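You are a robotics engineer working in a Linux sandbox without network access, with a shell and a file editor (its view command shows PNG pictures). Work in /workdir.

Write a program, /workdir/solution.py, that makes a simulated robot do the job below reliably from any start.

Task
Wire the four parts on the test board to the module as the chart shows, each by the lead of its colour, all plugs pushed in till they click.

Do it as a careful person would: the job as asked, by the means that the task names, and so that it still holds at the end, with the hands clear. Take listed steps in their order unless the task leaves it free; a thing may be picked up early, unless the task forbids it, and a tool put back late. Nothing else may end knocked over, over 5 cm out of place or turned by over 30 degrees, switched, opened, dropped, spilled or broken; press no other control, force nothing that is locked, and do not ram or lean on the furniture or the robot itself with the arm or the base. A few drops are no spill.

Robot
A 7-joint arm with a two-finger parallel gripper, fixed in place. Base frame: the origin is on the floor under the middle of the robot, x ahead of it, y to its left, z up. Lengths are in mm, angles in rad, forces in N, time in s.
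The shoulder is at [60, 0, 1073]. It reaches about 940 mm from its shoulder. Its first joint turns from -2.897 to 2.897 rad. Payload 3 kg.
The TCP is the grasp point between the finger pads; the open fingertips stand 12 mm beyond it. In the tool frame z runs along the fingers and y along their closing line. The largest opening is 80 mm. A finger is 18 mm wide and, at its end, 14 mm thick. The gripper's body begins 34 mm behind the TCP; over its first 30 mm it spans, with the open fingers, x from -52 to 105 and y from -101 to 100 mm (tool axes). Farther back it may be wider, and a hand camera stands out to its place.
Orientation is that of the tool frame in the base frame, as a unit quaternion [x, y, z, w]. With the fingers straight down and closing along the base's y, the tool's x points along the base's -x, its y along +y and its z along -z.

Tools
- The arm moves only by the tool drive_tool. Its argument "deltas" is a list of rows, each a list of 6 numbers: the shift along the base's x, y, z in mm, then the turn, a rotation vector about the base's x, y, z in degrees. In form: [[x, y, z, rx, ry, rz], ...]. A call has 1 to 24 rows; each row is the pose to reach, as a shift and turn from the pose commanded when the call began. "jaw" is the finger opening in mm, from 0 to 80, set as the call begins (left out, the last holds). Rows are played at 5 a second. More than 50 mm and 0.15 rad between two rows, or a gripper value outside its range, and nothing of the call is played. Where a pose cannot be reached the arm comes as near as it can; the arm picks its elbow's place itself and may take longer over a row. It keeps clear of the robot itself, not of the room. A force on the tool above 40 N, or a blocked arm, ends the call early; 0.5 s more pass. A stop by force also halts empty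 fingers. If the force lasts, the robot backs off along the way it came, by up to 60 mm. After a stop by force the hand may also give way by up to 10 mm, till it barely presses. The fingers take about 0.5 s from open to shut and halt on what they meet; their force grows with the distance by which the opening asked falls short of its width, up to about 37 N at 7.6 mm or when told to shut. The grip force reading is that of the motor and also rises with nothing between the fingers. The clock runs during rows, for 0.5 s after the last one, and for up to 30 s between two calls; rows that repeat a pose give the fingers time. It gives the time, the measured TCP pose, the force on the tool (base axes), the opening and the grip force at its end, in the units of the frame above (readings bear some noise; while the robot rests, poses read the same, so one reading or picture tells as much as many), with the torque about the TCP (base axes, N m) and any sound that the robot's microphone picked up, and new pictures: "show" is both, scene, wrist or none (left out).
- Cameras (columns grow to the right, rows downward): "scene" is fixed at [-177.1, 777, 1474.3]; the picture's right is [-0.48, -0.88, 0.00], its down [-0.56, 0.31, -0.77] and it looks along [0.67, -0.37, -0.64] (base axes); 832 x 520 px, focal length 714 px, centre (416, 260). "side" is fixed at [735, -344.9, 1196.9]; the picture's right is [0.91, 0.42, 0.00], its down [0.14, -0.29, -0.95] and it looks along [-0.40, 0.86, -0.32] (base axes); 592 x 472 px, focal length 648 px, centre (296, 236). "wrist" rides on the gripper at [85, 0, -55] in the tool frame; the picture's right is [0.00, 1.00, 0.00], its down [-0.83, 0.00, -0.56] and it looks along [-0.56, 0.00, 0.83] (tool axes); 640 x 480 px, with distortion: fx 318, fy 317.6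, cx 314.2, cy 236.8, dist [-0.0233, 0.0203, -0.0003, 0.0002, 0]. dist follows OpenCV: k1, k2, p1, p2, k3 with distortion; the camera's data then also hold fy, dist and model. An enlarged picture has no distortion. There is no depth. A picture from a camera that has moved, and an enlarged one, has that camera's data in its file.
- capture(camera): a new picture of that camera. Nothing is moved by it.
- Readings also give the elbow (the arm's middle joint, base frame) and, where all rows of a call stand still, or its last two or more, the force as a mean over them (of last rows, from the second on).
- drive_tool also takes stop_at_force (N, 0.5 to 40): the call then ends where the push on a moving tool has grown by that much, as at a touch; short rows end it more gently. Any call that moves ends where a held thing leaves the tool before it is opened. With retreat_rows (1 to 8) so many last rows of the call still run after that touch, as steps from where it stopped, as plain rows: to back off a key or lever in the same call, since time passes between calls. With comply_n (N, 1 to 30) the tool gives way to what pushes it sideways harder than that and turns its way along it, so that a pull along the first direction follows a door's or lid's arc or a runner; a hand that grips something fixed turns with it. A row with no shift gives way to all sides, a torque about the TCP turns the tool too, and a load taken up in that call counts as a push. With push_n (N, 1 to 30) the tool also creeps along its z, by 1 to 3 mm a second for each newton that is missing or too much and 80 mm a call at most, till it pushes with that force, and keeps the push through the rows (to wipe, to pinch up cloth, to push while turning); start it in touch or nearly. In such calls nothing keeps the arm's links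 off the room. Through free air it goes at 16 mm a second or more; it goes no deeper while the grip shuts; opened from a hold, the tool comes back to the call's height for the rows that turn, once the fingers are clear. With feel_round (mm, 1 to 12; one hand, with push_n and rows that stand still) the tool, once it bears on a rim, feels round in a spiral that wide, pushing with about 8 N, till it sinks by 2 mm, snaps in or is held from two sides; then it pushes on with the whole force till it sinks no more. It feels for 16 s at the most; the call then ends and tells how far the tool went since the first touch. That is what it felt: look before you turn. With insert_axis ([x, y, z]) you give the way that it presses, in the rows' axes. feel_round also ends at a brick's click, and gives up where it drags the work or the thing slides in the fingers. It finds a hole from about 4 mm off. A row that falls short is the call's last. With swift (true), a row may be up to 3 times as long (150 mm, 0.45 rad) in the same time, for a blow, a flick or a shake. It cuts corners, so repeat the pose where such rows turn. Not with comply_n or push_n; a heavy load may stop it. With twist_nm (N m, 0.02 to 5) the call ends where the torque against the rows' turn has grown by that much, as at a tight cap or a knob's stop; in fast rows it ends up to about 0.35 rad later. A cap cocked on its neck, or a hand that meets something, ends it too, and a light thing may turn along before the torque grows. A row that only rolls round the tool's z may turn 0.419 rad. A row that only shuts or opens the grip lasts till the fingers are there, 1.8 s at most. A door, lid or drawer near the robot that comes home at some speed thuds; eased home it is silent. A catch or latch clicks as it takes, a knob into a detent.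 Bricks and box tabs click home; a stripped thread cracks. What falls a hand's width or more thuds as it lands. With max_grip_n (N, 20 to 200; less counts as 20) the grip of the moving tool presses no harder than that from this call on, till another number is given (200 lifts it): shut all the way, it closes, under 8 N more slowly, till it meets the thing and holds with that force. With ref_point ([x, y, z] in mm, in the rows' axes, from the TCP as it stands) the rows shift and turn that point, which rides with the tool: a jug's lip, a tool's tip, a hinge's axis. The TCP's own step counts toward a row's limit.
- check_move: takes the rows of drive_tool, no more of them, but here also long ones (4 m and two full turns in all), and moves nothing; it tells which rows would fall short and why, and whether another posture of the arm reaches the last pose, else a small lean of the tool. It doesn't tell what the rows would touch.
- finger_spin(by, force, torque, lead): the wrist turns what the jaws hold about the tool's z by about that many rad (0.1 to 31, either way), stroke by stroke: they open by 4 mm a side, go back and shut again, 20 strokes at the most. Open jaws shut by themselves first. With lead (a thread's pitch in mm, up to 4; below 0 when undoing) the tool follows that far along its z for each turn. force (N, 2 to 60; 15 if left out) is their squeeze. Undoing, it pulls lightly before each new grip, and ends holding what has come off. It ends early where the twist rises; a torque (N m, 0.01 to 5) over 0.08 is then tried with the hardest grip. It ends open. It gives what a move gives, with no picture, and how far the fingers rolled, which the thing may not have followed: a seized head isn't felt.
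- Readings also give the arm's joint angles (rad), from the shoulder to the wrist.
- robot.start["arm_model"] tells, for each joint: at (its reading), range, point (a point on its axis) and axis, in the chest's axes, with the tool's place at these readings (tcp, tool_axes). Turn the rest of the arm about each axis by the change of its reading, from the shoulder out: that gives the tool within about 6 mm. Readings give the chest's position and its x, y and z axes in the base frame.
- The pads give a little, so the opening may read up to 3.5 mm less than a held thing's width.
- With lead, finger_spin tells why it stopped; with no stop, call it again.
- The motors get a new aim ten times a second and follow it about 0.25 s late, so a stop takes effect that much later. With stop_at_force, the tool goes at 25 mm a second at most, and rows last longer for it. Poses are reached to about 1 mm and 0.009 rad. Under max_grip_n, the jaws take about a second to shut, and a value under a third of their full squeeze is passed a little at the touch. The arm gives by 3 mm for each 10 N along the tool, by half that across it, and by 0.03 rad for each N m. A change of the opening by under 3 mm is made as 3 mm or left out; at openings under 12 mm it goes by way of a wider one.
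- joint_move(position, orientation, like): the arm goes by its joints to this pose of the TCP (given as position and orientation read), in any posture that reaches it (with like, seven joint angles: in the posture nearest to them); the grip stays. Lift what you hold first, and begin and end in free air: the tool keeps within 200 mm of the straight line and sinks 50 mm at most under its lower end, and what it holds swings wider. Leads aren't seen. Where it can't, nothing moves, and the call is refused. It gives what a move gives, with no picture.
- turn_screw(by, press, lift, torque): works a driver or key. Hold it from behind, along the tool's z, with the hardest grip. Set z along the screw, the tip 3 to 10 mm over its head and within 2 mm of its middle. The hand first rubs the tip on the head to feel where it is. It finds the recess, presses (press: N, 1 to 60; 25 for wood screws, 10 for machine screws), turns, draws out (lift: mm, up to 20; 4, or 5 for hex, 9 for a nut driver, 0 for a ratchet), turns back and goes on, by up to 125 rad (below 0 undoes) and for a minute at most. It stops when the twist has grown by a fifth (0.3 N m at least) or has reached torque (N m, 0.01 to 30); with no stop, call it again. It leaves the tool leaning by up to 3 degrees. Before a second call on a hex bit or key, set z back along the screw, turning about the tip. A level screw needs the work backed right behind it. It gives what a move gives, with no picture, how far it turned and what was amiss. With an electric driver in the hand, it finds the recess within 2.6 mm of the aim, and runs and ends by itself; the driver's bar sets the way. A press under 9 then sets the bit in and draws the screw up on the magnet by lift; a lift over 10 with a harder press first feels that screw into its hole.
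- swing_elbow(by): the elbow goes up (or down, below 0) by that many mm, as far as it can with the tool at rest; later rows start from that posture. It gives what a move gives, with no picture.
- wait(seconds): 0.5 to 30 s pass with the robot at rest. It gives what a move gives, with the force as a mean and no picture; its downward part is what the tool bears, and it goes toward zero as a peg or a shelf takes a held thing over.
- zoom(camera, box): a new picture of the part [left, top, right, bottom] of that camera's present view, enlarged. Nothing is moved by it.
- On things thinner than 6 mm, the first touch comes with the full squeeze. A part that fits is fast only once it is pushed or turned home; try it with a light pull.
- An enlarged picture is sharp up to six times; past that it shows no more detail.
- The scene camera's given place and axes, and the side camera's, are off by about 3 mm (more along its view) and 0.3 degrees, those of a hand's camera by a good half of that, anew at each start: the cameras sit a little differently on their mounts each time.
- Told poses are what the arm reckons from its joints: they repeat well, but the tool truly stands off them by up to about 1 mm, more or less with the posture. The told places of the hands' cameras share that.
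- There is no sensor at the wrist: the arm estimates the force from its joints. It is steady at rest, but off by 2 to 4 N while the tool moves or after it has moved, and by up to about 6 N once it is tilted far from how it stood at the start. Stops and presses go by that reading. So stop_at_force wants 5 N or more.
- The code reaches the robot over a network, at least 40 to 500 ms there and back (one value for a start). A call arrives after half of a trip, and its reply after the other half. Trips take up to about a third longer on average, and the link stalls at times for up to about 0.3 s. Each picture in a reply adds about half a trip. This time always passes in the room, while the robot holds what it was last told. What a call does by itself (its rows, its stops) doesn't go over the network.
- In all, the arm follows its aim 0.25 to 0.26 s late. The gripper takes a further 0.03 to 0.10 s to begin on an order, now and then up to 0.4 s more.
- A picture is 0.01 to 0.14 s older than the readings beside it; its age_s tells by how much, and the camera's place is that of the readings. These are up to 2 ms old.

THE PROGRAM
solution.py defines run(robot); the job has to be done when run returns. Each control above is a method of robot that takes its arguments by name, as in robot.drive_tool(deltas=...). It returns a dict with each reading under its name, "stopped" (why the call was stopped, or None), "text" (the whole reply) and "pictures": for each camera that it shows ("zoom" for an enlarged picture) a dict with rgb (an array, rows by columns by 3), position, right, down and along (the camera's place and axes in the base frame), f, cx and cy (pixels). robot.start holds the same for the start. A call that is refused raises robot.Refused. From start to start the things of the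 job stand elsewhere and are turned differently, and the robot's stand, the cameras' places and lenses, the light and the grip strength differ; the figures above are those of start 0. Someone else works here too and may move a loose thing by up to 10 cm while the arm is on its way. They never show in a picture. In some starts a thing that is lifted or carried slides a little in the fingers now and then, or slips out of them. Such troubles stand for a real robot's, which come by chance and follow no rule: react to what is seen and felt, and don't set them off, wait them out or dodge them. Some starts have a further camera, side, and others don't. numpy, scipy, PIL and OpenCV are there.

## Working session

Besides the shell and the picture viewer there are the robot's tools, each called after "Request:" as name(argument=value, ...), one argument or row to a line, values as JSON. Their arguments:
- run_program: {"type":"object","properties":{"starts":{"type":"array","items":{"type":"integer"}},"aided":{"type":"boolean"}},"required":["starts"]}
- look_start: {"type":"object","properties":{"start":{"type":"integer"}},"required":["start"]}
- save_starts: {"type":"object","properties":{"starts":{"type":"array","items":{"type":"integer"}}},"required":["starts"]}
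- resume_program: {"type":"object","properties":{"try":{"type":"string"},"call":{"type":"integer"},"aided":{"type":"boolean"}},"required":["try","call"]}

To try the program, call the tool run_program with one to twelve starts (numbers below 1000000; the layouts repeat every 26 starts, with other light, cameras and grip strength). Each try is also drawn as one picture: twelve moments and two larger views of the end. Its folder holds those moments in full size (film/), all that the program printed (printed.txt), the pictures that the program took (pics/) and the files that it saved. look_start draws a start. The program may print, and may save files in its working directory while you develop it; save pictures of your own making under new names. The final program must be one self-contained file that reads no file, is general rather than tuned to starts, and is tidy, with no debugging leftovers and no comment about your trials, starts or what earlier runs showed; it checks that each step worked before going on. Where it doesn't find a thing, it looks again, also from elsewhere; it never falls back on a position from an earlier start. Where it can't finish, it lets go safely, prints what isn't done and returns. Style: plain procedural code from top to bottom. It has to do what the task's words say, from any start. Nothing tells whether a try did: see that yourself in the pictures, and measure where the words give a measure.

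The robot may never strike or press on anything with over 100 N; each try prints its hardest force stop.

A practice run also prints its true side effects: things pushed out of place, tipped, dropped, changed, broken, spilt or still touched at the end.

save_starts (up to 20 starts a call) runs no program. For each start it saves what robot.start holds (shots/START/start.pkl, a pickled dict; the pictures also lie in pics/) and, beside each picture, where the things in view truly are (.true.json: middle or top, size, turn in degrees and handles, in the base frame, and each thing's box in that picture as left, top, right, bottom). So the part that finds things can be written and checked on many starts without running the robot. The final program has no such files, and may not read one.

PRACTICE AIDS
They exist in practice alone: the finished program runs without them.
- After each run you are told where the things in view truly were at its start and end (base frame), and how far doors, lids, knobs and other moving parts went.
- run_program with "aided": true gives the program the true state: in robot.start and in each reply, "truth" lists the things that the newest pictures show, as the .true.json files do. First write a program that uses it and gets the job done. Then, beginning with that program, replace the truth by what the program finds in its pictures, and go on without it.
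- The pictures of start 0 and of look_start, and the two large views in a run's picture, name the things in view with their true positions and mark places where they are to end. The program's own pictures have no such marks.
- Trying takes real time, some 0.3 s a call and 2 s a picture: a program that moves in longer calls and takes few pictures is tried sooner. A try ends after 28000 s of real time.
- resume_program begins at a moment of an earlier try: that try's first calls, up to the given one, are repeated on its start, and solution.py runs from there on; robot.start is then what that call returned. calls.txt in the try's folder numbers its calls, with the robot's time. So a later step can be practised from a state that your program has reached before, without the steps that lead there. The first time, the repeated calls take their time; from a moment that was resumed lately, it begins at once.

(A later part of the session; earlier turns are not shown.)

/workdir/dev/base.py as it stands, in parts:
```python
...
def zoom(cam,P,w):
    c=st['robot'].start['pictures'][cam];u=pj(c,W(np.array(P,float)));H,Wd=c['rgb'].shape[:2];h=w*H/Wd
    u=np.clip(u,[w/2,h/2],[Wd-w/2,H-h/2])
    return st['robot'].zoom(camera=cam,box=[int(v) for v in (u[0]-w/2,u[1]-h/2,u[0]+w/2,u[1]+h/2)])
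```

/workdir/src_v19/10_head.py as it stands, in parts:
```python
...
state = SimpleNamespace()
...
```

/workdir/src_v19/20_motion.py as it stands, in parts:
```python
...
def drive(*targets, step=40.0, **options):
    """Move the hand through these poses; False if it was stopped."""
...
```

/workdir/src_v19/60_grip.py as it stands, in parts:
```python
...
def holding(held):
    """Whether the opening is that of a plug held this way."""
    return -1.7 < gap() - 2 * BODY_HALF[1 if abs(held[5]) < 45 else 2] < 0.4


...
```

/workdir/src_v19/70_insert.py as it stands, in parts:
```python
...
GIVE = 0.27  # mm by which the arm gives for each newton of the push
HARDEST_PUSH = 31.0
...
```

View /workdir/runs/057_start135/film.png

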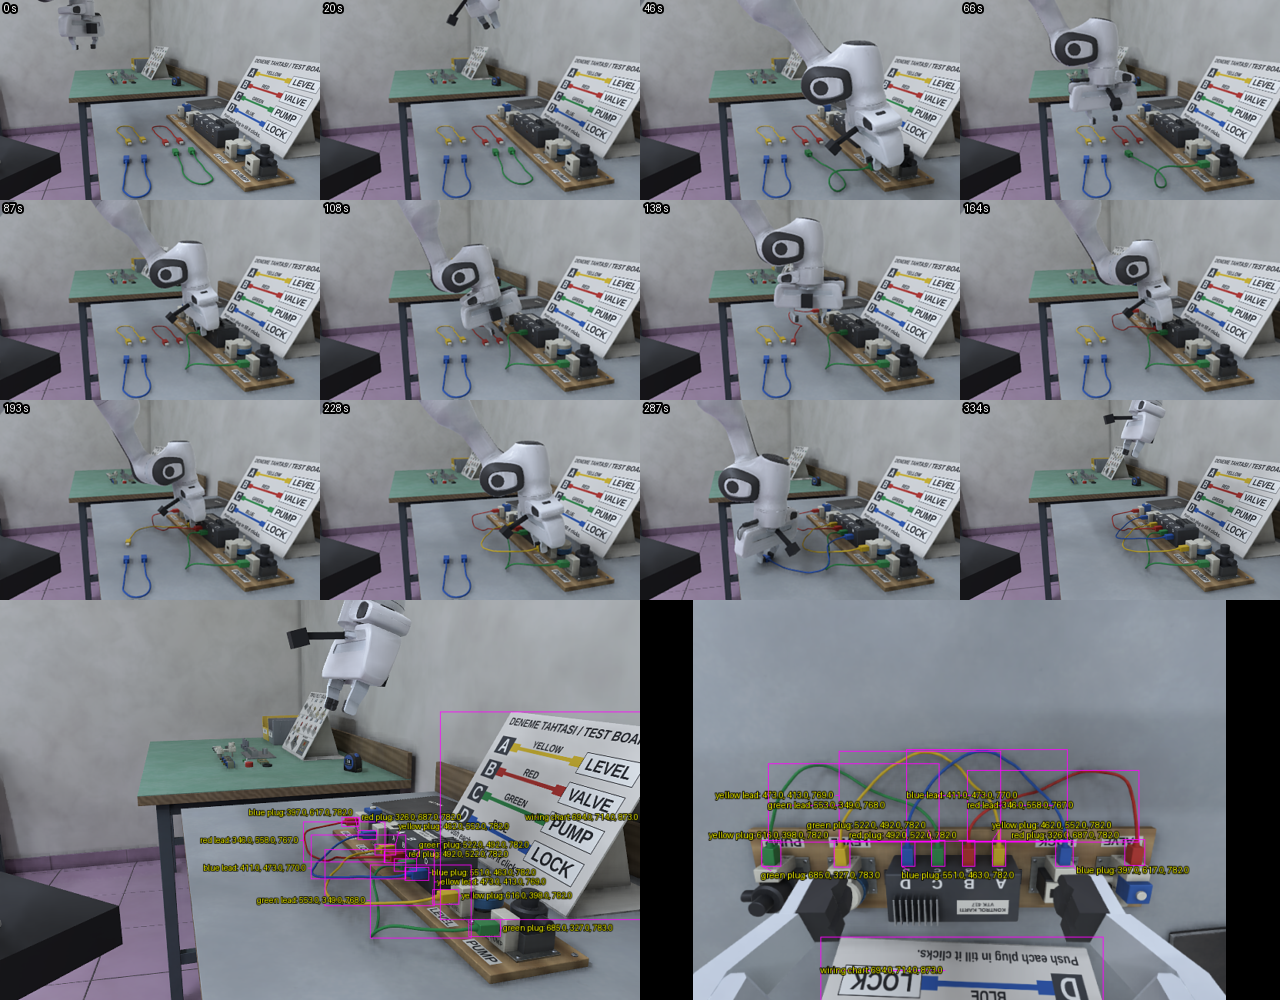

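```bash
cd /workdir && ls runs/057_start135/pics/*zoom.png | tail -9; ls runs/058_start147/pics/*zoom.png | tail -9; python3 - <<'E'
from PIL import Image
import glob
a=sorted(glob.glob('runs/057_start135/pics/*zoom.png'))[-8:]
b=sorted(glob.glob('runs/058_start147/pics/*zoom.png'))[-8:]
fs=[a[0],a[1],b[4],b[3]]
ims=[Image.open(f).convert('RGB').resize((640,480)) for f in fs]
m=Image.new('RGB',(1280,960))
for i,im in enumerate(ims): m.paste(im,((i%2)*640,(i//2)*480))
m.save('view/m.png'); print(fs)
E
```

```text
runs/057_start135/pics/204_zoom.png
runs/057_start135/pics/216_zoom.png
runs/057_start135/pics/218_zoom.png
runs/057_start135/pics/221_zoom.png
runs/057_start135/pics/223_zoom.png
runs/057_start135/pics/225_zoom.png
runs/057_start135/pics/227_zoom.png
runs/057_start135/pics/229_zoom.png
runs/057_start135/pics/231_zoom.png
runs/058_start147/pics/208_zoom.png
runs/058_start147/pics/220_zoom.png
runs/058_start147/pics/222_zoom.png
runs/058_start147/pics/224_zoom.png
runs/058_start147/pics/226_zoom.png
runs/058_start147/pics/229_zoom.png
runs/058_start147/pics/231_zoom.png
runs/058_start147/pics/233_zoom.png
runs/058_start147/pics/235_zoom.png
['runs/057_start135/pics/216_zoom.png', 'runs/057_start135/pics/218_zoom.png', 'runs/058_start147/pics/229_zoom.png', 'runs/058_start147/pics/226_zoom.png']
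```

View /workdir/view/m.png

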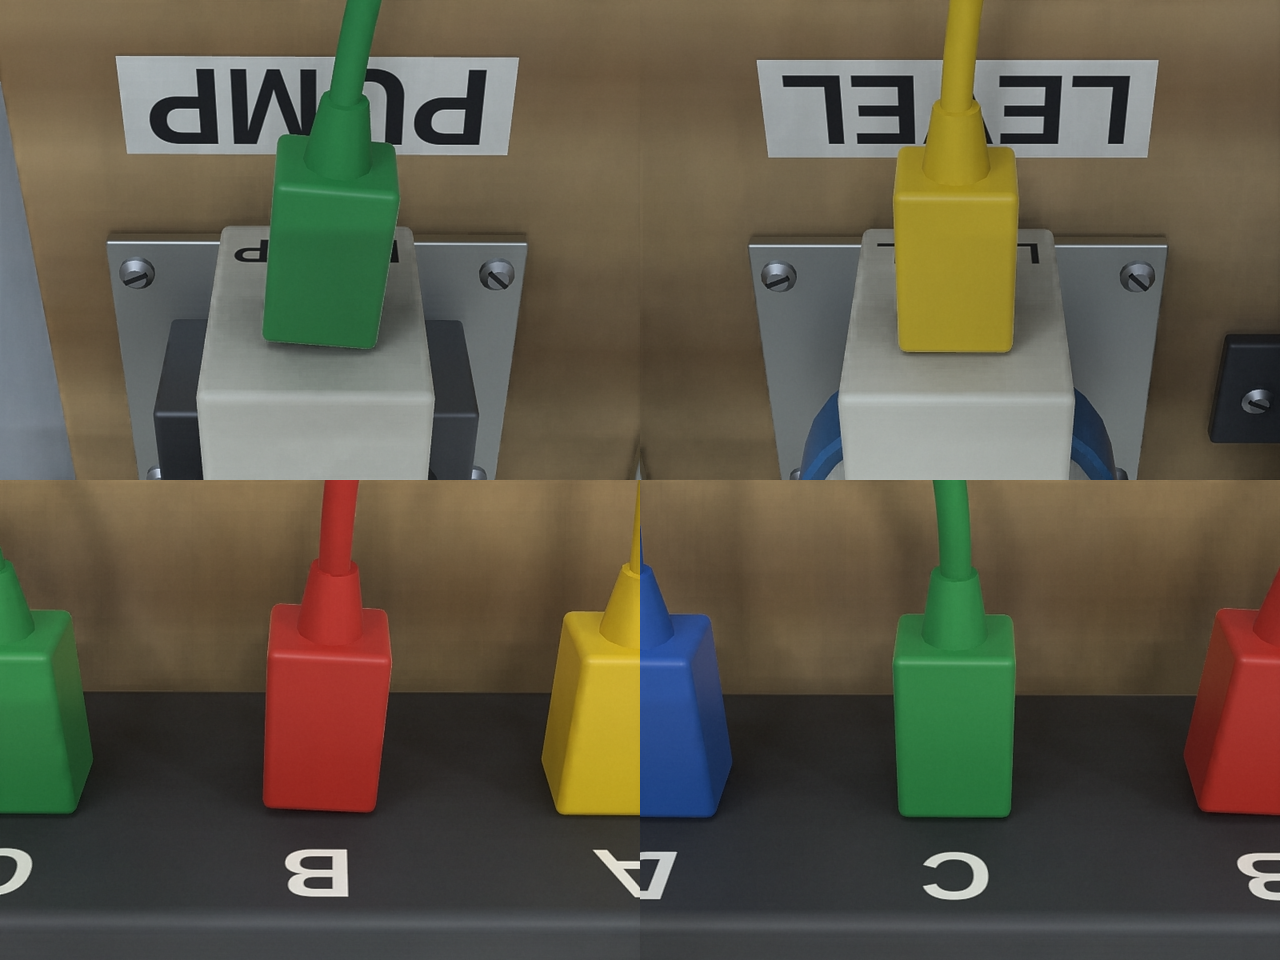

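```bash
cd /workdir && cat dev/build.py; cat dev/mkres.py; cat src/70_insert.py | sed -n 1,90p; cat src/99_dev.py
```

```text
import glob,sys,re
final='final' in sys.argv
extra=[a for a in sys.argv[1:] if a.endswith('.py')]
files=[f for f in sorted(glob.glob('/workdir/src/*.py')) if '99_' not in f]
s='\n\n\n'.join(open(f).read().strip('\n') for f in files+extra)+'\n'
if final: s=''.join(l for l in s.splitlines(True) if not l.lstrip().startswith('note('))
else: s+=open('/workdir/src/99_dev.py').read()
compile(s,'solution','exec')
open('/workdir/solution.py','w').write(s);print(len(s.splitlines()),'lines')
# mkres.py 11_9:36:255,21 ...  -> dev/res.py with resume(robot) that restores state for resumed practice runs
import sys;sys.path.insert(0,'/workdir/dev');from lib import *
exec(source(),globals())
T={}
for a in sys.argv[1:]:
    k,c,seated=(a.split(':')+[''])[:3];start,rec,L,view_at=setup(k,globals())
    r=rec[int(c)-1][2];assert 'position' in r,(a,rec[int(c)-1][0])
    T[round(r['time_s'],1)]=dict(frame=state.frame.tolist(),shift=state.camera_shift.tolist(),gains=state.gains.tolist(),seated=[float(y) for y in seated.split(',') if y],
      lens={n:np.asarray(getattr(state.lens,n)).tolist() for n in('axes','eye','focal','centre','dist')})
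open('/workdir/dev/res.py','w').write('RES=%r\n'%T+'''
WIRING={"yellow":(63.,-155.),"red":(21.,255.),"green":(-21.,-255.),"blue":(-63.,155.)}
def resume(robot):
    R=RES[min(RES,key=lambda t:abs(t-robot.start["time_s"]))]
    init_state(robot)
    state.frame,state.camera_shift,state.gains,state.seated=np.array(R["frame"]),np.array(R["shift"]),np.array(R["gains"]),set(R["seated"])
    state.lens=SimpleNamespace(image=np.zeros((480,640,3)),**{k:np.array(v) for k,v in R["lens"].items()})
    note("sockets",state.frame);note("camera shift",state.camera_shift)
''')
# ---------------------------------------------------------------- plugging in

NOSE_LENGTH = NOSE_TIP - BODY_HALF[0]
STANDOFF = NOSE_LENGTH + 17
GIVE = 0.27  # mm by which the arm gives for each newton of the push
HARDEST_PUSH = 31.0


def sight(job, held):
    """From one picture of plug and socket: how the plug is held, and the pose it has when home."""
    view = look(place(hand(), place(held, [3, 0, 0])), 230)
    held = plug_in_hand(view, job.colour, held)
    if held is None:
        raise Trouble("the plug is not seen in the fingers")
    home = seated_pose(job.y)
    seen = see_sockets(view, [job.y], 3)
    note("aim", held, "socket", None if seen is None else seen[0] - [0, job.y, SOCKET_Z])
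    if seen is not None and np.abs(seen[0][1:] - home[1:3]).max() < 2.5:
        home[1:3] += 0.7 * (seen[0][1:] - home[1:3])
    return held, home


def push_home(end, held):
    """Push the held plug along x, step by step, till it clicks. At the pose end the hand has it home."""
    state.clicked = False
    rest = force()[0]
    target = end + pose(x=max(hand()[0] - end[0], -NOSE_LENGTH) + 4.5)
    for _ in range(8):
        stopped = not drive(target, step=1.5)
        push, short = rest - force()[0], end[0] - hand()[0]
        note("pushed: short", short, "push", push, "off", (hand() - end)[1:], "clicked", state.clicked)
        on_rim = push > 12 and short > NOSE_LENGTH - 1.8
        if state.clicked or stopped or on_rim or push > HARDEST_PUSH - 3 or short < -2 or not holding(held):
            break
        target[0] += min(4.0, (HARDEST_PUSH - push) * GIVE)
    drive(hand())
    return state.clicked


def plug_in(job, held):
    """Carry the held plug to its socket and push it in. False if it had to be laid down for a new grip."""
    before = hand_for(seated_pose(job.y, STANDOFF), held)
    carry(held, lifted(before, CARRY_HEIGHT) - pose(x=12), before)
    for dy, dz in ((0, 0), (0, 0), (0, 0.7), (0, -0.7), (0.9, 0), (-0.9, 0)):
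        held, home = sight(job, held)
        if not can_insert(held, job.y):
            break
        end = hand_for(home + pose(y=dy, z=dz), held)
        carry(held, end - pose(x=NOSE_LENGTH + 3.5))
        if push_home(end, held):
            let_go()
            return True
        drive(hand() - pose(x=12), step=4)
        carry(held, hand_for(seated_pose(job.y, STANDOFF), held))
    lay_down(job, held)
    return False


def is_home(colour, y):
    """Look whether a plug of this colour sits fully in the socket at y."""
    for x, across in ((-5, 0), (10, 25), (10, -25)):
        travel(pose(x, y + across, TRAVEL_HEIGHT), jaw=80.0)
        view = look(seated_pose(y)[:3], 200)
        for yaw in (0, 8, -8):
            start = compose(pose(0, y, SOCKET_Z, yaw), pose(-BODY_HALF[0]))
            plug, share = fit_plug([view], colour, start, start, np.array([4, 1, 0.3, 3, 1, 2.0]))
            note("socket", y, plug - seated_pose(y), share)
            if share > 0.5 and sits_in(plug, y):
                return True
    return False


# ---- dev only
import pickle, time
np.set_printoptions(precision=1, suppress=True, linewidth=220)
LOG = []
def note(*a):
    t = state.reply.get("time_s", 0) if hasattr(state, "reply") else 0
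    LOG.append("%3d %5.1f " % (len(REC), t) + " ".join("%.2f" % x if isinstance(x, (float, np.floating)) else str(x) for x in a))
    if OFFLINE: print(LOG[-1])
OFFLINE = False
REC = []
class Spy:
    def __init__(s, robot):
        s.robot = robot; s.start = robot.start; s.Refused = robot.Refused
    def __getattr__(s, name):
        def call(**k):
            r = getattr(s.robot, name)(**k)
            q = dict(r); q["pictures"] = {c: {**p, "rgb": cv2.imencode(".png", np.asarray(p["rgb"]))[1]} for c, p in (r.get("pictures") or {}).items()}
            REC.append((name, k, q))
            return r
        return call
real_run = run
def run(robot):
    try:
        real_run(Spy(robot))
    finally:
        open("log.txt", "w").write("\n".join(LOG) + "\n")
        pickle.dump((robot.start, REC), open("rec.pkl", "wb"))
```

```bash
cd /workdir && cat > solution.py <<'E'
def run(robot):
    s = robot.start
    print({k: s.get(k) for k in ("time_s", "position", "wrist_force", "wrist_torque", "finger_gap", "heard", "stopped")})
    robot.zoom(camera="wrist", box=[214, 170, 414, 320])
E
```

```text
(no output)
```

Request:
resume_program(
  try="057_start135",
  call=30,
)

```text
start 135: the program ran to its end; ended at 52 s after 1 calls; force stops 0; side effects: wr green lead a is still touched; picture: runs/059_start135/film.png
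truly, at the start (base frame, mm): red lead middle [354.0, 525.0, 743.0]; red plug middle [448.0, 469.0, 747.0], turned -135.0 degrees; red plug middle [413.0, 433.0, 747.0], turned -135.0 degrees; blue lead middle [458.0, 197.0, 743.0]; blue plug middle [417.0, 298.0, 747.0], turned 35.0 degrees; blue plug middle [376.0, 269.0, 747.0], turned 35.0 degrees; yellow lead middle [236.0, 464.0, 743.0]; yellow plug middle [334.0, 417.0, 747.0], turned -129.0 degrees; yellow plug middle [303.0, 378.0, 747.0], turned -129.0 degrees; green lead middle [563.0, 314.0, 743.0]; green plug middle [515.0, 412.0, 747.0], turned 40.0 degrees; green plug middle [476.0, 380.0, 747.0], turned 40.0 degrees
truly, at the end (base frame, mm): red lead middle [354.0, 525.0, 743.0]; red plug middle [448.0, 469.0, 747.0], turned -135.0 degrees; red plug middle [413.0, 433.0, 747.0], turned -135.0 degrees; blue lead middle [458.0, 197.0, 743.0]; blue plug middle [417.0, 298.0, 747.0], turned 35.0 degrees; blue plug middle [376.0, 269.0, 747.0], turned 35.0 degrees; yellow lead middle [236.0, 464.0, 743.0]; yellow plug middle [334.0, 417.0, 747.0], turned -129.0 degrees; yellow plug middle [303.0, 378.0, 747.0], turned -129.0 degrees; green lead middle [589.0, 280.0, 762.0]; green plug middle [684.0, 323.0, 783.0], turned -45.0 degrees; green plug middle [463.0, 361.0, 747.0], turned -125.0 degrees; insulating tape middle [1015.0, 421.0, 749.0], turned -45.0 degrees; wiring chart middle [694.0, 714.0, 873.0], turned -48.0 degrees
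{'time_s': 51.8, 'position': [680.2, 320.4, 796.4], 'wrist_force': [-7.3, -8.6, 1.6], 'wrist_torque': [0.02, -0.22, 0.12], 'finger_gap': 15.1, 'heard': None, 'stopped': None}
```

Request:
resume_program(
  try="057_start135",
  call=31,
)

```text
start 135: the program ran to its end; ended at 54 s after 1 calls; force stops 0; side effects: wr green lead a is still touched; picture: runs/060_start135/film.png
truly, at the start (base frame, mm): red lead middle [354.0, 525.0, 743.0]; red plug middle [448.0, 469.0, 747.0], turned -135.0 degrees; red plug middle [413.0, 433.0, 747.0], turned -135.0 degrees; blue lead middle [458.0, 197.0, 743.0]; blue plug middle [417.0, 298.0, 747.0], turned 35.0 degrees; blue plug middle [376.0, 269.0, 747.0], turned 35.0 degrees; yellow lead middle [236.0, 464.0, 743.0]; yellow plug middle [334.0, 417.0, 747.0], turned -129.0 degrees; yellow plug middle [303.0, 378.0, 747.0], turned -129.0 degrees; green lead middle [563.0, 314.0, 743.0]; green plug middle [515.0, 412.0, 747.0], turned 40.0 degrees; green plug middle [476.0, 380.0, 747.0], turned 40.0 degrees
truly, at the end (base frame, mm): red lead middle [354.0, 525.0, 743.0]; red plug middle [448.0, 469.0, 747.0], turned -135.0 degrees; red plug middle [413.0, 433.0, 747.0], turned -135.0 degrees; blue lead middle [458.0, 197.0, 743.0]; blue plug middle [417.0, 298.0, 747.0], turned 35.0 degrees; blue plug middle [376.0, 269.0, 747.0], turned 35.0 degrees; yellow lead middle [236.0, 464.0, 743.0]; yellow plug middle [334.0, 417.0, 747.0], turned -129.0 degrees; yellow plug middle [303.0, 378.0, 747.0], turned -129.0 degrees; green lead middle [590.0, 281.0, 763.0]; green plug middle [686.0, 326.0, 783.0], turned -45.0 degrees; green plug middle [463.0, 361.0, 747.0], turned -124.0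 degrees; insulating tape middle [1015.0, 421.0, 749.0], turned -45.0 degrees; wiring chart middle [694.0, 714.0, 873.0], turned -48.0 degrees
{'time_s': 53.5, 'position': [683.0, 323.1, 796.4], 'wrist_force': [-5.7, -8.4, 0.2], 'wrist_torque': [-0.07, -0.2, 0.1], 'finger_gap': 15.1, 'heard': 'snap', 'stopped': None}
```

Request:
resume_program(
  try="057_start135",
  call=34,
)

```text
start 135: the program ran to its end; ended at 59 s after 1 calls; force stops 0; side effects: none; picture: runs/061_start135/film.png
truly, at the start (base frame, mm): red lead middle [354.0, 525.0, 743.0]; red plug middle [448.0, 469.0, 747.0], turned -135.0 degrees; red plug middle [413.0, 433.0, 747.0], turned -135.0 degrees; blue lead middle [458.0, 197.0, 743.0]; blue plug middle [417.0, 298.0, 747.0], turned 35.0 degrees; blue plug middle [376.0, 269.0, 747.0], turned 35.0 degrees; yellow lead middle [236.0, 464.0, 743.0]; yellow plug middle [334.0, 417.0, 747.0], turned -129.0 degrees; yellow plug middle [303.0, 378.0, 747.0], turned -129.0 degrees; green lead middle [563.0, 314.0, 743.0]; green plug middle [515.0, 412.0, 747.0], turned 40.0 degrees; green plug middle [476.0, 380.0, 747.0], turned 40.0 degrees
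truly, at the end (base frame, mm): red lead middle [354.0, 525.0, 743.0]; red plug middle [448.0, 469.0, 747.0], turned -135.0 degrees; red plug middle [413.0, 433.0, 747.0], turned -135.0 degrees; blue lead middle [458.0, 197.0, 743.0]; blue plug middle [417.0, 298.0, 747.0], turned 35.0 degrees; blue plug middle [376.0, 269.0, 747.0], turned 35.0 degrees; yellow lead middle [236.0, 464.0, 743.0]; yellow plug middle [334.0, 417.0, 747.0], turned -129.0 degrees; yellow plug middle [303.0, 378.0, 747.0], turned -129.0 degrees; green lead middle [590.0, 281.0, 763.0]; green plug middle [687.0, 326.0, 783.0], turned -44.0 degrees; green plug middle [463.0, 361.0, 747.0], turned -124.0 degrees; insulating tape middle [1015.0, 421.0, 749.0], turned -45.0 degrees; wiring chart middle [694.0, 714.0, 873.0], turned -48.0 degrees
{'time_s': 58.4, 'position': [678.8, 323.9, 835.5], 'wrist_force': [1.4, -0.6, -0.9], 'wrist_torque': [-0.05, -0.17, 0.12], 'finger_gap': 25.1, 'heard': None, 'stopped': None}
```

Request:
resume_program(
  try="057_start135",
  call=55,
)

```text
start 135: the program ran to its end; ended at 96 s after 1 calls; force stops 0; side effects: none; picture: runs/062_start135/film.png
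truly, at the start (base frame, mm): red lead middle [354.0, 525.0, 743.0]; red plug middle [448.0, 469.0, 747.0], turned -135.0 degrees; red plug middle [413.0, 433.0, 747.0], turned -135.0 degrees; blue lead middle [458.0, 197.0, 743.0]; blue plug middle [417.0, 298.0, 747.0], turned 35.0 degrees; blue plug middle [376.0, 269.0, 747.0], turned 35.0 degrees; yellow lead middle [236.0, 464.0, 743.0]; yellow plug middle [334.0, 417.0, 747.0], turned -129.0 degrees; yellow plug middle [303.0, 378.0, 747.0], turned -129.0 degrees; green lead middle [563.0, 314.0, 743.0]; green plug middle [515.0, 412.0, 747.0], turned 40.0 degrees; green plug middle [476.0, 380.0, 747.0], turned 40.0 degrees
truly, at the end (base frame, mm): red lead middle [354.0, 525.0, 743.0]; red plug middle [448.0, 469.0, 747.0], turned -135.0 degrees; red plug middle [413.0, 433.0, 747.0], turned -135.0 degrees; blue lead middle [458.0, 197.0, 743.0]; blue plug middle [417.0, 298.0, 747.0], turned 35.0 degrees; blue plug middle [376.0, 269.0, 747.0], turned 35.0 degrees; yellow lead middle [236.0, 464.0, 743.0]; yellow plug middle [334.0, 417.0, 747.0], turned -129.0 degrees; yellow plug middle [303.0, 378.0, 747.0], turned -129.0 degrees; green lead middle [554.0, 348.0, 770.0]; green plug middle [685.0, 327.0, 783.0], turned -50.0 degrees; green plug middle [522.0, 492.0, 782.0], turned 135.0 degrees; wiring chart middle [694.0, 714.0, 873.0], turned -48.0 degrees
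{'time_s': 95.3, 'position': [431.1, 431.6, 1040.6], 'wrist_force': [2.1, 0.6, -0.5], 'wrist_torque': [-0.2, -0.02, 0.02], 'finger_gap': 79.6, 'heard': None, 'stopped': None}
```

```bash
cd /workdir && cp solution_final_v19.py solution.py; ls -d runs/* | tail -5
```

```text
runs/058_start153
runs/059_start135
runs/060_start135
runs/061_start135
runs/062_start135
```

```bash
cd /workdir && cat > solution.py <<'E'
import numpy as np
def run(robot):
    d = np.array([1, 1, 0]) / 2 ** .5
    def report(r, tag):
        t = [x for x in r.get("truth", []) if "green plug" in str(x.get("name", x))]
        p = [np.array(x["middle"]) for x in t]
        p = min(p, key=lambda q: np.linalg.norm(q - [687, 327, 782])) if p else None
        print(tag, "hand %.1f" % ((np.array(r["position"]) - [683.0, 323.1, 796.4]) @ d), "F %.1f" % (np.array(r["wrist_force"]) @ d), r.get("heard"), p, None if p is None else "%.1f" % ((p - [687.1, 326.6, 782]) @ d))
    for s, n in ((0.5, 8), (-0.7, 20), (0.7, 20)):
        for i in range(n):
            r = robot.drive_tool(deltas=[[*(s * d), 0, 0, 0]] * 2, show="wrist")
            report(r, s)
E
```

```text
(no output)
```

Request:
resume_program(
  try="057_start135",
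  call=30,
  aided=true,
)

```text
start 135: the program crashed; ended at 53 s after 1 calls; force stops 0; side effects: wr green lead a is still touched; picture: runs/063_start135/film.png
truly, at the start (base frame, mm): red lead middle [354.0, 525.0, 743.0]; red plug middle [448.0, 469.0, 747.0], turned -135.0 degrees; red plug middle [413.0, 433.0, 747.0], turned -135.0 degrees; blue lead middle [458.0, 197.0, 743.0]; blue plug middle [417.0, 298.0, 747.0], turned 35.0 degrees; blue plug middle [376.0, 269.0, 747.0], turned 35.0 degrees; yellow lead middle [236.0, 464.0, 743.0]; yellow plug middle [334.0, 417.0, 747.0], turned -129.0 degrees; yellow plug middle [303.0, 378.0, 747.0], turned -129.0 degrees; green lead middle [563.0, 314.0, 743.0]; green plug middle [515.0, 412.0, 747.0], turned 40.0 degrees; green plug middle [476.0, 380.0, 747.0], turned 40.0 degrees
truly, at the end (base frame, mm): red lead middle [354.0, 525.0, 743.0]; red plug middle [448.0, 469.0, 747.0], turned -135.0 degrees; red plug middle [413.0, 433.0, 747.0], turned -135.0 degrees; blue lead middle [458.0, 197.0, 743.0]; blue plug middle [417.0, 298.0, 747.0], turned 35.0 degrees; blue plug middle [376.0, 269.0, 747.0], turned 35.0 degrees; yellow lead middle [236.0, 464.0, 743.0]; yellow plug middle [334.0, 417.0, 747.0], turned -129.0 degrees; yellow plug middle [303.0, 378.0, 747.0], turned -129.0 degrees; green lead middle [589.0, 280.0, 762.0]; green plug middle [684.0, 323.0, 783.0], turned -45.0 degrees; green plug middle [463.0, 361.0, 747.0], turned -125.0 degrees; insulating tape middle [1015.0, 421.0, 749.0], turned -45.0 degrees; wiring chart middle [694.0, 714.0, 873.0], turned -48.0 degrees
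Traceback (most recent call last):
  File "solution.py", line 12, in run
    report(r, s)
    ~~~~~~^^^^^^
  File "solution.py", line 6, in report
    p = [np.array(x["middle"]) for x in t]
                  ~^^^^^^^^^^
KeyError: 'middle'
```

```bash
cd /workdir && cp solution_final_v19.py solution.py; cat $(ls -d runs/* | tail -1)/printed.txt
```

```text
Traceback (most recent call last):
  File "solution.py", line 12, in run
    report(r, s)
    ~~~~~~^^^^^^
  File "solution.py", line 6, in report
    p = [np.array(x["middle"]) for x in t]
                  ~^^^^^^^^^^
KeyError: 'middle'
```

```bash
cd /workdir && f=$(ls shots/*/pics/*wrist.true.json shots/*/*.true.json 2>/dev/null | head -1); echo $f; head -c 900 $f
```

```text
shots/0/pics/000_wrist.true.json
{"time_s": 0.0, "things": [{"name": "red lead", "centre": [307.0, 546.0, 744.0], "corners": [[393.0, 522.0, 747.0], [262.0, 598.0, 747.0], [239.0, 563.0, 746.0], [366.0, 480.0, 747.0]], "top_z": 748.0}, {"name": "red plug", "centre": [411.0, 511.0, 747.0], "size": [16.0, 14.0, 44.0], "yaw": -122.0, "tilt": 90, "foot_top_z": [740.0, 754.0]}, {"name": "red plug", "centre": [384.0, 469.0, 747.0], "size": [16.0, 14.0, 44.0], "yaw": -122.0, "tilt": 90, "foot_top_z": [740.0, 754.0]}, {"name": "blue lead", "centre": [472.0, 282.0, 744.0], "corners": [[542.0, 283.0, 744.0], [397.0, 329.0, 747.0], [384.0, 282.0, 747.0], [533.0, 249.0, 746.0]], "top_z": 747.0, "box": [455, 59, 564, 197]}, {"name": "blue plug", "centre": [377.0, 335.0, 747.0], "size": [16.0, 14.0, 44.0], "yaw": 71.0, "tilt": 90, "foot_top_z": [740.0, 754.0], "box": [559, 25, 602, 75]}, {"name": "blue plug", "centre": [364.0, 288.0,
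```

```bash
cd /workdir && cat > dev/latch.py <<'E'
import numpy as np
def run(robot):
    d = np.array([1, 1, 0]) / 2 ** .5
    def report(r, tag):
        t = r.get("truth", [])
        t = t["things"] if isinstance(t, dict) else t
        p = [np.array(x["centre"]) for x in t if x["name"] == "green plug"]
        p = min(p, key=lambda q: np.linalg.norm(q - [687, 327, 782])) if p else None
        print(tag, "hand %.1f" % ((np.array(r["position"]) - [683.0, 323.1, 796.4]) @ d), "F %.1f" % (np.array(r["wrist_force"]) @ d), r.get("heard"), p, None if p is None else "%.1f" % ((p - [687.1, 326.6, 782]) @ d))
    for s, n in ((0.5, 14), (-0.7, 26), (0.7, 24)):
        for i in range(n):
            r = robot.drive_tool(deltas=[[*map(float, s * d), 0, 0, 0]] * 2, show="wrist")
            report(r, s)
E
cp dev/latch.py solution.py
```

```text
(no output)
```

Request:
resume_program(
  try="057_start135",
  call=30,
  aided=true,
)

```text
start 135: the program ran to its end; ended at 140 s after 64 calls; force stops 0; side effects: wr green lead a is still touched; picture: runs/064_start135/film.png
truly, at the start (base frame, mm): red lead middle [354.0, 525.0, 743.0]; red plug middle [448.0, 469.0, 747.0], turned -135.0 degrees; red plug middle [413.0, 433.0, 747.0], turned -135.0 degrees; blue lead middle [458.0, 197.0, 743.0]; blue plug middle [417.0, 298.0, 747.0], turned 35.0 degrees; blue plug middle [376.0, 269.0, 747.0], turned 35.0 degrees; yellow lead middle [236.0, 464.0, 743.0]; yellow plug middle [334.0, 417.0, 747.0], turned -129.0 degrees; yellow plug middle [303.0, 378.0, 747.0], turned -129.0 degrees; green lead middle [563.0, 314.0, 743.0]; green plug middle [515.0, 412.0, 747.0], turned 40.0 degrees; green plug middle [476.0, 380.0, 747.0],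 turned 40.0 degrees
truly, at the end (base frame, mm): red lead middle [354.0, 525.0, 743.0]; red plug middle [448.0, 469.0, 747.0], turned -135.0 degrees; red plug middle [413.0, 433.0, 747.0], turned -135.0 degrees; blue lead middle [458.0, 197.0, 743.0]; blue plug middle [417.0, 298.0, 747.0], turned 35.0 degrees; blue plug middle [376.0, 269.0, 747.0], turned 35.0 degrees; yellow lead middle [236.0, 464.0, 743.0]; yellow plug middle [334.0, 417.0, 747.0], turned -129.0 degrees; yellow plug middle [303.0, 378.0, 747.0], turned -129.0 degrees; green lead middle [591.0, 282.0, 763.0]; green plug middle [687.0, 327.0, 783.0], turned -45.0 degrees; green plug middle [463.0, 360.0, 747.0], turned -124.0 degrees; insulating tape middle [1015.0, 421.0, 749.0], turned -45.0 degrees; wiring chart middle [694.0, 714.0, 873.0], turned -48.0 degrees
. 783.] 0.2
0.5 hand 1.4 F -16.5 None [687. 327. 783.] 0.2
0.5 hand 1.6 F -20.1 None [687. 327. 783.] 0.2
-0.7 hand 1.5 F -17.0 None [687. 327. 783.] 0.2
-0.7 hand 1.5 F -13.8 None [687. 327. 783.] 0.2
-0.7 hand 1.5 F -13.9 None [687. 327. 783.] 0.2
-0.7 hand 1.4 F -10.6 None [687. 327. 783.] 0.2
-0.7 hand 1.4 F -7.7 None [687. 327. 783.] 0.2
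-0.7 hand 1.4 F -7.7 None [687. 327. 783.] 0.2
-0.7 hand 1.3 F -4.6 None [687. 327. 783.] 0.2
-0.7 hand 1.3 F -1.3 None [687. 327. 783.] 0.2
-0.7 hand 1.3 F -1.3 None [687. 327. 783.] 0.2
-0.7 hand 1.3 F 2.0 None [687. 327. 783.] 0.2
-0.7 hand 1.2 F 5.0 None [687. 327. 783.] 0.2
-0.7 hand 1.2 F 5.1 None [687. 327. 783.] 0.2
-0.7 hand 0.8 F 7.5 None [687. 327. 783.] 0.2
-0.7 hand 0.3 F 8.2 None [686. 326. 783.] -1.2
-0.7 hand -0.5 F 8.8 None [686. 326. 783.] -1.2
-0.7 hand -0.9 F 8.6 None [686. 326. 783.] -1.2
-0.7 hand -2.4 F 8.6 None [685. 325. 783.] -2.6
-0.7 hand -2.4 F 8.5 None [684. 325. 783.] -3.3
-0.7 hand -6.9 F -1.0 pop [681. 321. 783.] -8.3
-0.7 hand -6.9 F -1.6 None [681. 321. 783.] -8.3
-0.7 hand -6.9 F -0.1 None [681. 321. 783.] -8.3
-0.7 hand -8.0 F 0.4 None [680. 321. 783.] -9.0
-0.7 hand -9.0 F 0.8 None [679. 320. 784.] -10.4
-0.7 hand -9.7 F 0.8 None [679. 320. 784.] -10.4
-0.7 hand -10.5 F 0.8 None [678. 319. 784.] -11.8
-0.7 hand -10.9 F 1.1 None [679. 318. 783.] -11.8
0.7 hand -10.9 F 1.1 None [679. 318. 783.] -11.8
0.7 hand -9.9 F 0.6 None [679. 320. 783.] -10.4
0.7 hand -8.8 F 0.5 None [680. 320. 783.] -9.7
0.7 hand -8.8 F 0.4 None [680. 320. 783.] -9.7
0.7 hand -7.7 F -0.3 None [681. 320. 783.] -9.0
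0.7 hand -7.1 F -0.7 None [681. 321. 783.] -8.3
0.7 hand -6.6 F -2.4 None [682. 321. 783.] -7.6
0.7 hand -6.6 F -2.5 None [682. 321. 783.] -7.6
0.7 hand -6.3 F -3.3 None [682. 322. 783.] -6.9
0.7 hand -5.7 F -4.4 None [682. 322. 783.] -6.9
0.7 hand -5.4 F -6.2 None [682. 322. 783.] -6.9
0.7 hand -5.4 F -6.1 None [682. 322. 783.] -6.9
0.7 hand -4.5 F -7.1 None [683. 323. 783.] -5.4
0.7 hand -4.0 F -8.7 None [683. 323. 783.] -5.4
0.7 hand -3.8 F -9.8 None [684. 323. 783.] -4.7
0.7 hand -3.2 F -11.8 None [684. 324. 783.] -4.0
0.7 hand -2.9 F -13.5 None [684. 324. 783.] -4.0
0.7 hand -2.9 F -13.6 None [684. 324. 783.] -4.0
0.7 hand -0.5 F -11.0 None [686. 325. 783.] -1.9
0.7 hand -0.5 F -10.8 None [686. 325. 783.] -1.9
0.7 hand 1.0 F -9.9 snap [687. 326. 783.] -0.5
0.7 hand 1.0 F -9.9 None [687. 326. 783.] -0.5
0.7 hand 1.3 F -13.7 None [687. 327. 783.] 0.2
0.7 hand 1.3 F -13.6 None [687. 327. 783.] 0.2
```

```bash
cd /workdir && cp solution_final_v19.py solution.py; cat $(ls -d runs/* | tail -1)/printed.txt
```

```text
0.5 hand -3.9 F -11.2 None [684. 323. 783.] -4.7
0.5 hand -3.3 F -13.4 None [684. 324. 783.] -4.0
0.5 hand -3.3 F -13.4 None [684. 324. 783.] -4.0
0.5 hand -2.9 F -14.8 None [684. 324. 783.] -4.0
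0.5 hand -0.0 F -10.0 snap [686. 326. 783.] -1.2
0.5 hand -0.0 F -10.0 None [686. 326. 783.] -1.2
0.5 hand 0.4 F -10.0 None [687. 326. 783.] -0.5
0.5 hand 0.4 F -9.9 None [687. 326. 783.] -0.5
0.5 hand 1.2 F -11.2 None [687. 327. 783.] 0.2
0.5 hand 1.2 F -11.2 None [687. 327. 783.] 0.2
0.5 hand 1.3 F -13.9 None [687. 327. 783.] 0.2
0.5 hand 1.4 F -16.5 None [687. 327. 783.] 0.2
0.5 hand 1.4 F -16.5 None [687. 327. 783.] 0.2
0.5 hand 1.6 F -20.1 None [687. 327. 783.] 0.2
-0.7 hand 1.5 F -17.0 None [687. 327. 783.] 0.2
-0.7 hand 1.5 F -13.8 None [687. 327. 783.] 0.2
-0.7 hand 1.5 F -13.9 None [687. 327. 783.] 0.2
-0.7 hand 1.4 F -10.6 None [687. 327. 783.] 0.2
-0.7 hand 1.4 F -7.7 None [687. 327. 783.] 0.2
-0.7 hand 1.4 F -7.7 None [687. 327. 783.] 0.2
-0.7 hand 1.3 F -4.6 None [687. 327. 783.] 0.2
-0.7 hand 1.3 F -1.3 None [687. 327. 783.] 0.2
-0.7 hand 1.3 F -1.3 None [687. 327. 783.] 0.2
-0.7 hand 1.3 F 2.0 None [687. 327. 783.] 0.2
-0.7 hand 1.2 F 5.0 None [687. 327. 783.] 0.2
-0.7 hand 1.2 F 5.1 None [687. 327. 783.] 0.2
-0.7 hand 0.8 F 7.5 None [687. 327. 783.] 0.2
-0.7 hand 0.3 F 8.2 None [686. 326. 783.] -1.2
-0.7 hand -0.5 F 8.8 None [686. 326. 783.] -1.2
-0.7 hand -0.9 F 8.6 None [686. 326. 783.] -1.2
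-0.7 hand -2.4 F 8.6 None [685. 325. 783.] -2.6
-0.7 hand -2.4 F 8.5 None [684. 325. 783.] -3.3
-0.7 hand -6.9 F -1.0 pop [681. 321. 783.] -8.3
-0.7 hand -6.9 F -1.6 None [681. 321. 783.] -8.3
-0.7 hand -6.9 F -0.1 None [681. 321. 783.] -8.3
-0.7 hand -8.0 F 0.4 None [680. 321. 783.] -9.0
-0.7 hand -9.0 F 0.8 None [679. 320. 784.] -10.4
-0.7 hand -9.7 F 0.8 None [679. 320. 784.] -10.4
-0.7 hand -10.5 F 0.8 None [678. 319. 784.] -11.8
-0.7 hand -10.9 F 1.1 None [679. 318. 783.] -11.8
0.7 hand -10.9 F 1.1 None [679. 318. 783.] -11.8
0.7 hand -9.9 F 0.6 None [679. 320. 783.] -10.4
0.7 hand -8.8 F 0.5 None [680. 320. 783.] -9.7
0.7 hand -8.8 F 0.4 None [680. 320. 783.] -9.7
0.7 hand -7.7 F -0.3 None [681. 320. 783.] -9.0
0.7 hand -7.1 F -0.7 None [681. 321. 783.] -8.3
0.7 hand -6.6 F -2.4 None [682. 321. 783.] -7.6
0.7 hand -6.6 F -2.5 None [682. 321. 783.] -7.6
0.7 hand -6.3 F -3.3 None [682. 322. 783.] -6.9
0.7 hand -5.7 F -4.4 None [682. 322. 783.] -6.9
0.7 hand -5.4 F -6.2 None [682. 322. 783.] -6.9
0.7 hand -5.4 F -6.1 None [682. 322. 783.] -6.9
0.7 hand -4.5 F -7.1 None [683. 323. 783.] -5.4
0.7 hand -4.0 F -8.7 None [683. 323. 783.] -5.4
0.7 hand -3.8 F -9.8 None [684. 323. 783.] -4.7
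0.7 hand -3.2 F -11.8 None [684. 324. 783.] -4.0
0.7 hand -2.9 F -13.5 None [684. 324. 783.] -4.0
0.7 hand -2.9 F -13.6 None [684. 324. 783.] -4.0
0.7 hand -0.5 F -11.0 None [686. 325. 783.] -1.9
0.7 hand -0.5 F -10.8 None [686. 325. 783.] -1.9
0.7 hand 1.0 F -9.9 snap [687. 326. 783.] -0.5
0.7 hand 1.0 F -9.9 None [687. 326. 783.] -0.5
0.7 hand 1.3 F -13.7 None [687. 327. 783.] 0.2
0.7 hand 1.3 F -13.6 None [687. 327. 783.] 0.2
```

```bash
cd /workdir && python3 - <<'E'
import glob,re,numpy as np
np.set_printoptions(precision=1,suppress=True,linewidth=200)
rows=[];pre=[];dep=[]
for f in sorted(glob.glob('runs/0[345]*_start*/log.txt')):
    L=open(f).read().splitlines()
    for i,l in enumerate(L):
        m=re.search(r'pushed: short (\S+) push (\S+) .*clicked True',l)
        if m:
            rows.append([float(m[1]),float(m[2])])
            m=re.search(r'pushed: short (\S+) push (\S+) .*clicked False',L[i-1])
            if m: pre.append([float(m[1]),float(m[2])])
        m=re.search(r' socket (\S+) \[([^\]]*)\] (\S+)$',l)
        if m and float(m[3])>0.6:
            v=[float(x) for x in m[2].split()]
            if len(v)==6 and abs(v[0])<5: dep.append(v)
rows=np.array(rows);pre=np.array(pre);dep=np.array(dep)
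q=[0,1,5,25,50,75,95,99,100]
print(len(rows));print('short at click',np.percentile(rows[:,0],q));print('push at click',np.percentile(rows[:,1],q))
print('short before',np.percentile(pre[:,0],q));print('push before',np.percentile(pre[:,1],q))
print(len(dep),'depth',np.percentile(dep[:,0],q),'yaw',np.percentile(np.abs(dep[:,3]),q))
print(np.histogram(rows[:,1],bins=np.arange(0,34,2)))
E
grep -h -E "pushed" runs/040_start*/log.txt | head -40
```

```text
703
short at click [-4.5 -1.3 -0.9 -0.6 -0.4 -0.2  0.1  0.3  0.7]
push at click [ 6.1  7.2  8.3  9.6 10.6 11.6 13.6 16.4 21.5]
 30  44.2 pushed: short 6.12 push 4.88 off [-0.  -0.   0.1  0.2 -0. ] clicked False
 31  45.7 pushed: short 4.00 push 11.52 off [-0.2  0.1  0.2  0.4  0.1] clicked False
 32  47.2 pushed: short -0.38 push 9.19 off [-0.  -0.   0.1  0.4  0.2] clicked True
 50  75.6 pushed: short 5.88 push 4.24 off [-0.1 -0.4 -0.3 -0.1  0.2] clicked False
 51  77.1 pushed: short 3.97 push 10.96 off [ 0.1 -0.4 -0.3 -0.   0.1] clicked False
 52  78.6 pushed: short -0.76 push 8.63 off [ 0.2 -0.6 -0.3 -0.   0.1] clicked True
 71 106.5 pushed: short 5.98 push 5.73 off [ 0.7 -0.3  0.2 -0.   0.1] clicked False
 72 107.9 pushed: short 4.14 push 11.38 off [0.7 0.2 0.3 0.2 0.2] clicked False
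 73 109.4 pushed: short -0.60 push 10.82 off [ 0.6 -0.1  0.3  0.2  0.2] clicked True
 91 136.6 pushed: short 6.03 push 4.60 off [-0.  -0.   0.3  0.1 -0.1] clicked False
 92 138.1 pushed: short 3.41 push 12.66 off [ 0.3  0.1  0.3  0.2 -0. ] clicked False
 93 139.5 pushed: short -1.11 push 11.45 off [ 0.6 -0.1  0.3  0.2 -0. ] clicked True
111 167.8 pushed: short 5.86 push 5.51 off [ 0.5 -0.  -0.2  0.3  0.2] clicked False
112 169.2 pushed: short 3.67 push 12.23 off [ 0.5  0.2 -0.2  0.3  0.1] clicked False
113 170.7 pushed: short -0.85 push 9.90 off [ 0.4  0.1 -0.2  0.3  0.1] clicked True
131 199.6 pushed: short 6.13 push 6.86 off [ 0.  -0.2 -0.1  0.3 -0.1] clicked False
132 201.1 pushed: short 3.93 push 13.01 off [ 0.4 -0.2  0.   0.4  0. ] clicked False
133 202.6 pushed: short -0.95 push 11.60 off [0.4 0.1 0.  0.4 0. ] clicked True
151 230.3 pushed: short 6.14 push 7.00 off [-0.  -0.   0.  -0.3  0. ] clicked False
152 231.8 pushed: short 3.94 push 12.16 off [ 0.1  0.3  0.1 -0.   0.1] clicked False
153 233.2 pushed: short -0.72 push 12.30 off [ 0.1  0.4 -0.1  0.2  0.1] clicked True
172 264.6 pushed: short 6.05 push 5.23 off [-0.  -0.  -0.1  0.   0. ] clicked False
173 266.1 pushed: short 3.99 push 9.76 off [ 0.3 -0.  -0.1  0.2 -0. ] clicked False
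174 267.6 pushed: short -0.46 push 9.33 off [ 0.1  0.1 -0.1  0.2 -0. ] clicked True
 29  45.0 pushed: short 6.15 push 4.67 off [ 0.6  0.1 -0.1  0.1  0.2] clicked False
 30  46.4 pushed: short 3.61 push 12.73 off [ 0.9  0.3 -0.1  0.5  0.2] clicked False
 31  47.8 pushed: short -0.71 push 10.75 off [1.1 0.1 0.  0.4 0.1] clicked True
 50  78.6 pushed: short 6.77 push 5.73 off [ 0.5  0.2 -0.1  0.1  0.2] clicked False
 51  80.0 pushed: short 4.22 push 11.60 off [ 0.9  0.1 -0.1  0.3  0.2] clicked False
 52  81.4 pushed: short -0.23 push 9.90 off [ 0.7  0.4 -0.1  0.2  0.1] clicked True
 71 108.1 pushed: short 6.42 push 7.28 off [-0.1  0.3  0.1  0.3  0.2] clicked False
 72 109.5 pushed: short 3.80 push 12.73 off [-0.1  0.2  0.1  0.4  0.2] clicked False
 73 111.0 pushed: short -0.66 push 10.75 off [-0.  -0.2 -0.   0.3  0.1] clicked True
 91 136.2 pushed: short 6.72 push 6.15 off [0.5 0.1 0.1 0.1 0.2] clicked False
 92 137.6 pushed: short 4.25 push 12.87 off [0.6 0.3 0.2 0.2 0.1] clicked False
 93 139.0 pushed: short -0.42 push 9.40 off [0.6 0.2 0.1 0.2 0.1] clicked True
111 165.5 pushed: short 6.43 push 8.41 off [ 0.4  0.5 -0.1  0.2 -0. ] clicked False
112 166.9 pushed: short 4.24 push 14.42 off [ 0.2  0.6 -0.1  0.2 -0. ] clicked False
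113 168.3 pushed: short -0.01 push 13.22 off [ 0.2  0.5 -0.1  0.3 -0.1] clicked True
131 195.1 pushed: short 6.27 push 6.29 off [ 0.2  0.2 -0.1  0.2 -0. ] clicked FalseTraceback (most recent call last):
  File "<stdin>", line 19, in <module>
IndexError: too many indices for array: array is 1-dimensional, but 2 were indexed
```

```bash
cd /workdir && python3 - <<'E'
p='src/70_insert.py'; s=open(p).read()
s=s.replace('HARDEST_PUSH = 31.0\n','HARDEST_PUSH = 31.0\nLAST_PUSH = 22.0  # after the click, which comes just before the stop\n')
s=s.replace('"""Push the held plug along x, step by step, till it clicks. At the pose end the hand has it home."""','"""Push the held plug along x till it has clicked and is at its stop. At the pose end the hand has it home."""')
s=s.replace('''    for _ in range(8):
        stopped = not drive(target, step=1.5)''','''    for _ in range(9):
        stopped = not drive(target, step=1.5)''')
s=s.replace('''        if state.clicked or stopped or on_rim or push > HARDEST_PUSH - 3 or short < -2 or not holding(held):
            break
        target[0] += min(4.0, (HARDEST_PUSH - push) * GIVE)''','''        missing = (LAST_PUSH if state.clicked else HARDEST_PUSH) - push
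        if stopped or on_rim or missing < 3 or short < -2 or not holding(held):
            break
        target[0] += min(4.0, missing * GIVE)''')
open(p,'w').write(s)
E
diff -r src src_v19 | grep -v pycache; python3 dev/build.py; grep -h " socket " runs/040_start*/log.txt | grep -v aim | head -5
```

```text
diff -r src/70_insert.py src_v19/70_insert.py
7d6
< LAST_PUSH = 22.0  # after the click, which comes just before the stop
25c24
<     """Push the held plug along x till it has clicked and is at its stop. At the pose end the hand has it home."""
---
>     """Push the held plug along x, step by step, till it clicks. At the pose end the hand has it home."""
29c28
<     for _ in range(9):
---
>     for _ in range(8):
34,35c33
<         missing = (LAST_PUSH if state.clicked else HARDEST_PUSH) - push
<         if stopped or on_rim or missing < 3 or short < -2 or not holding(held):
---
>         if state.clicked or stopped or on_rim or push > HARDEST_PUSH - 3 or short < -2 or not holding(held):
37c35
<         target[0] += min(4.0, missing * GIVE)
---
>         target[0] += min(4.0, (HARDEST_PUSH - push) * GIVE)
1501 lines
179 274.9 socket -255.00 [-0.3  0.6 -0.1 -2.7  0.   0.4] 0.85
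181 276.8 socket -155.00 [ 0.5 -0.   0.  -0.5 -0.   0. ] 0.74
183 278.6 socket -63.00 [ 0.4 -0.1  0.2 -0.  -0.1  0.5] 0.76
185 280.3 socket -21.00 [-0.1 -0.8  0.   1.9 -0.1  0.5] 0.80
187 281.9 socket 21.00 [ 0.4  0.3  0.1 -0.3 -0.   0.2] 0.71
```

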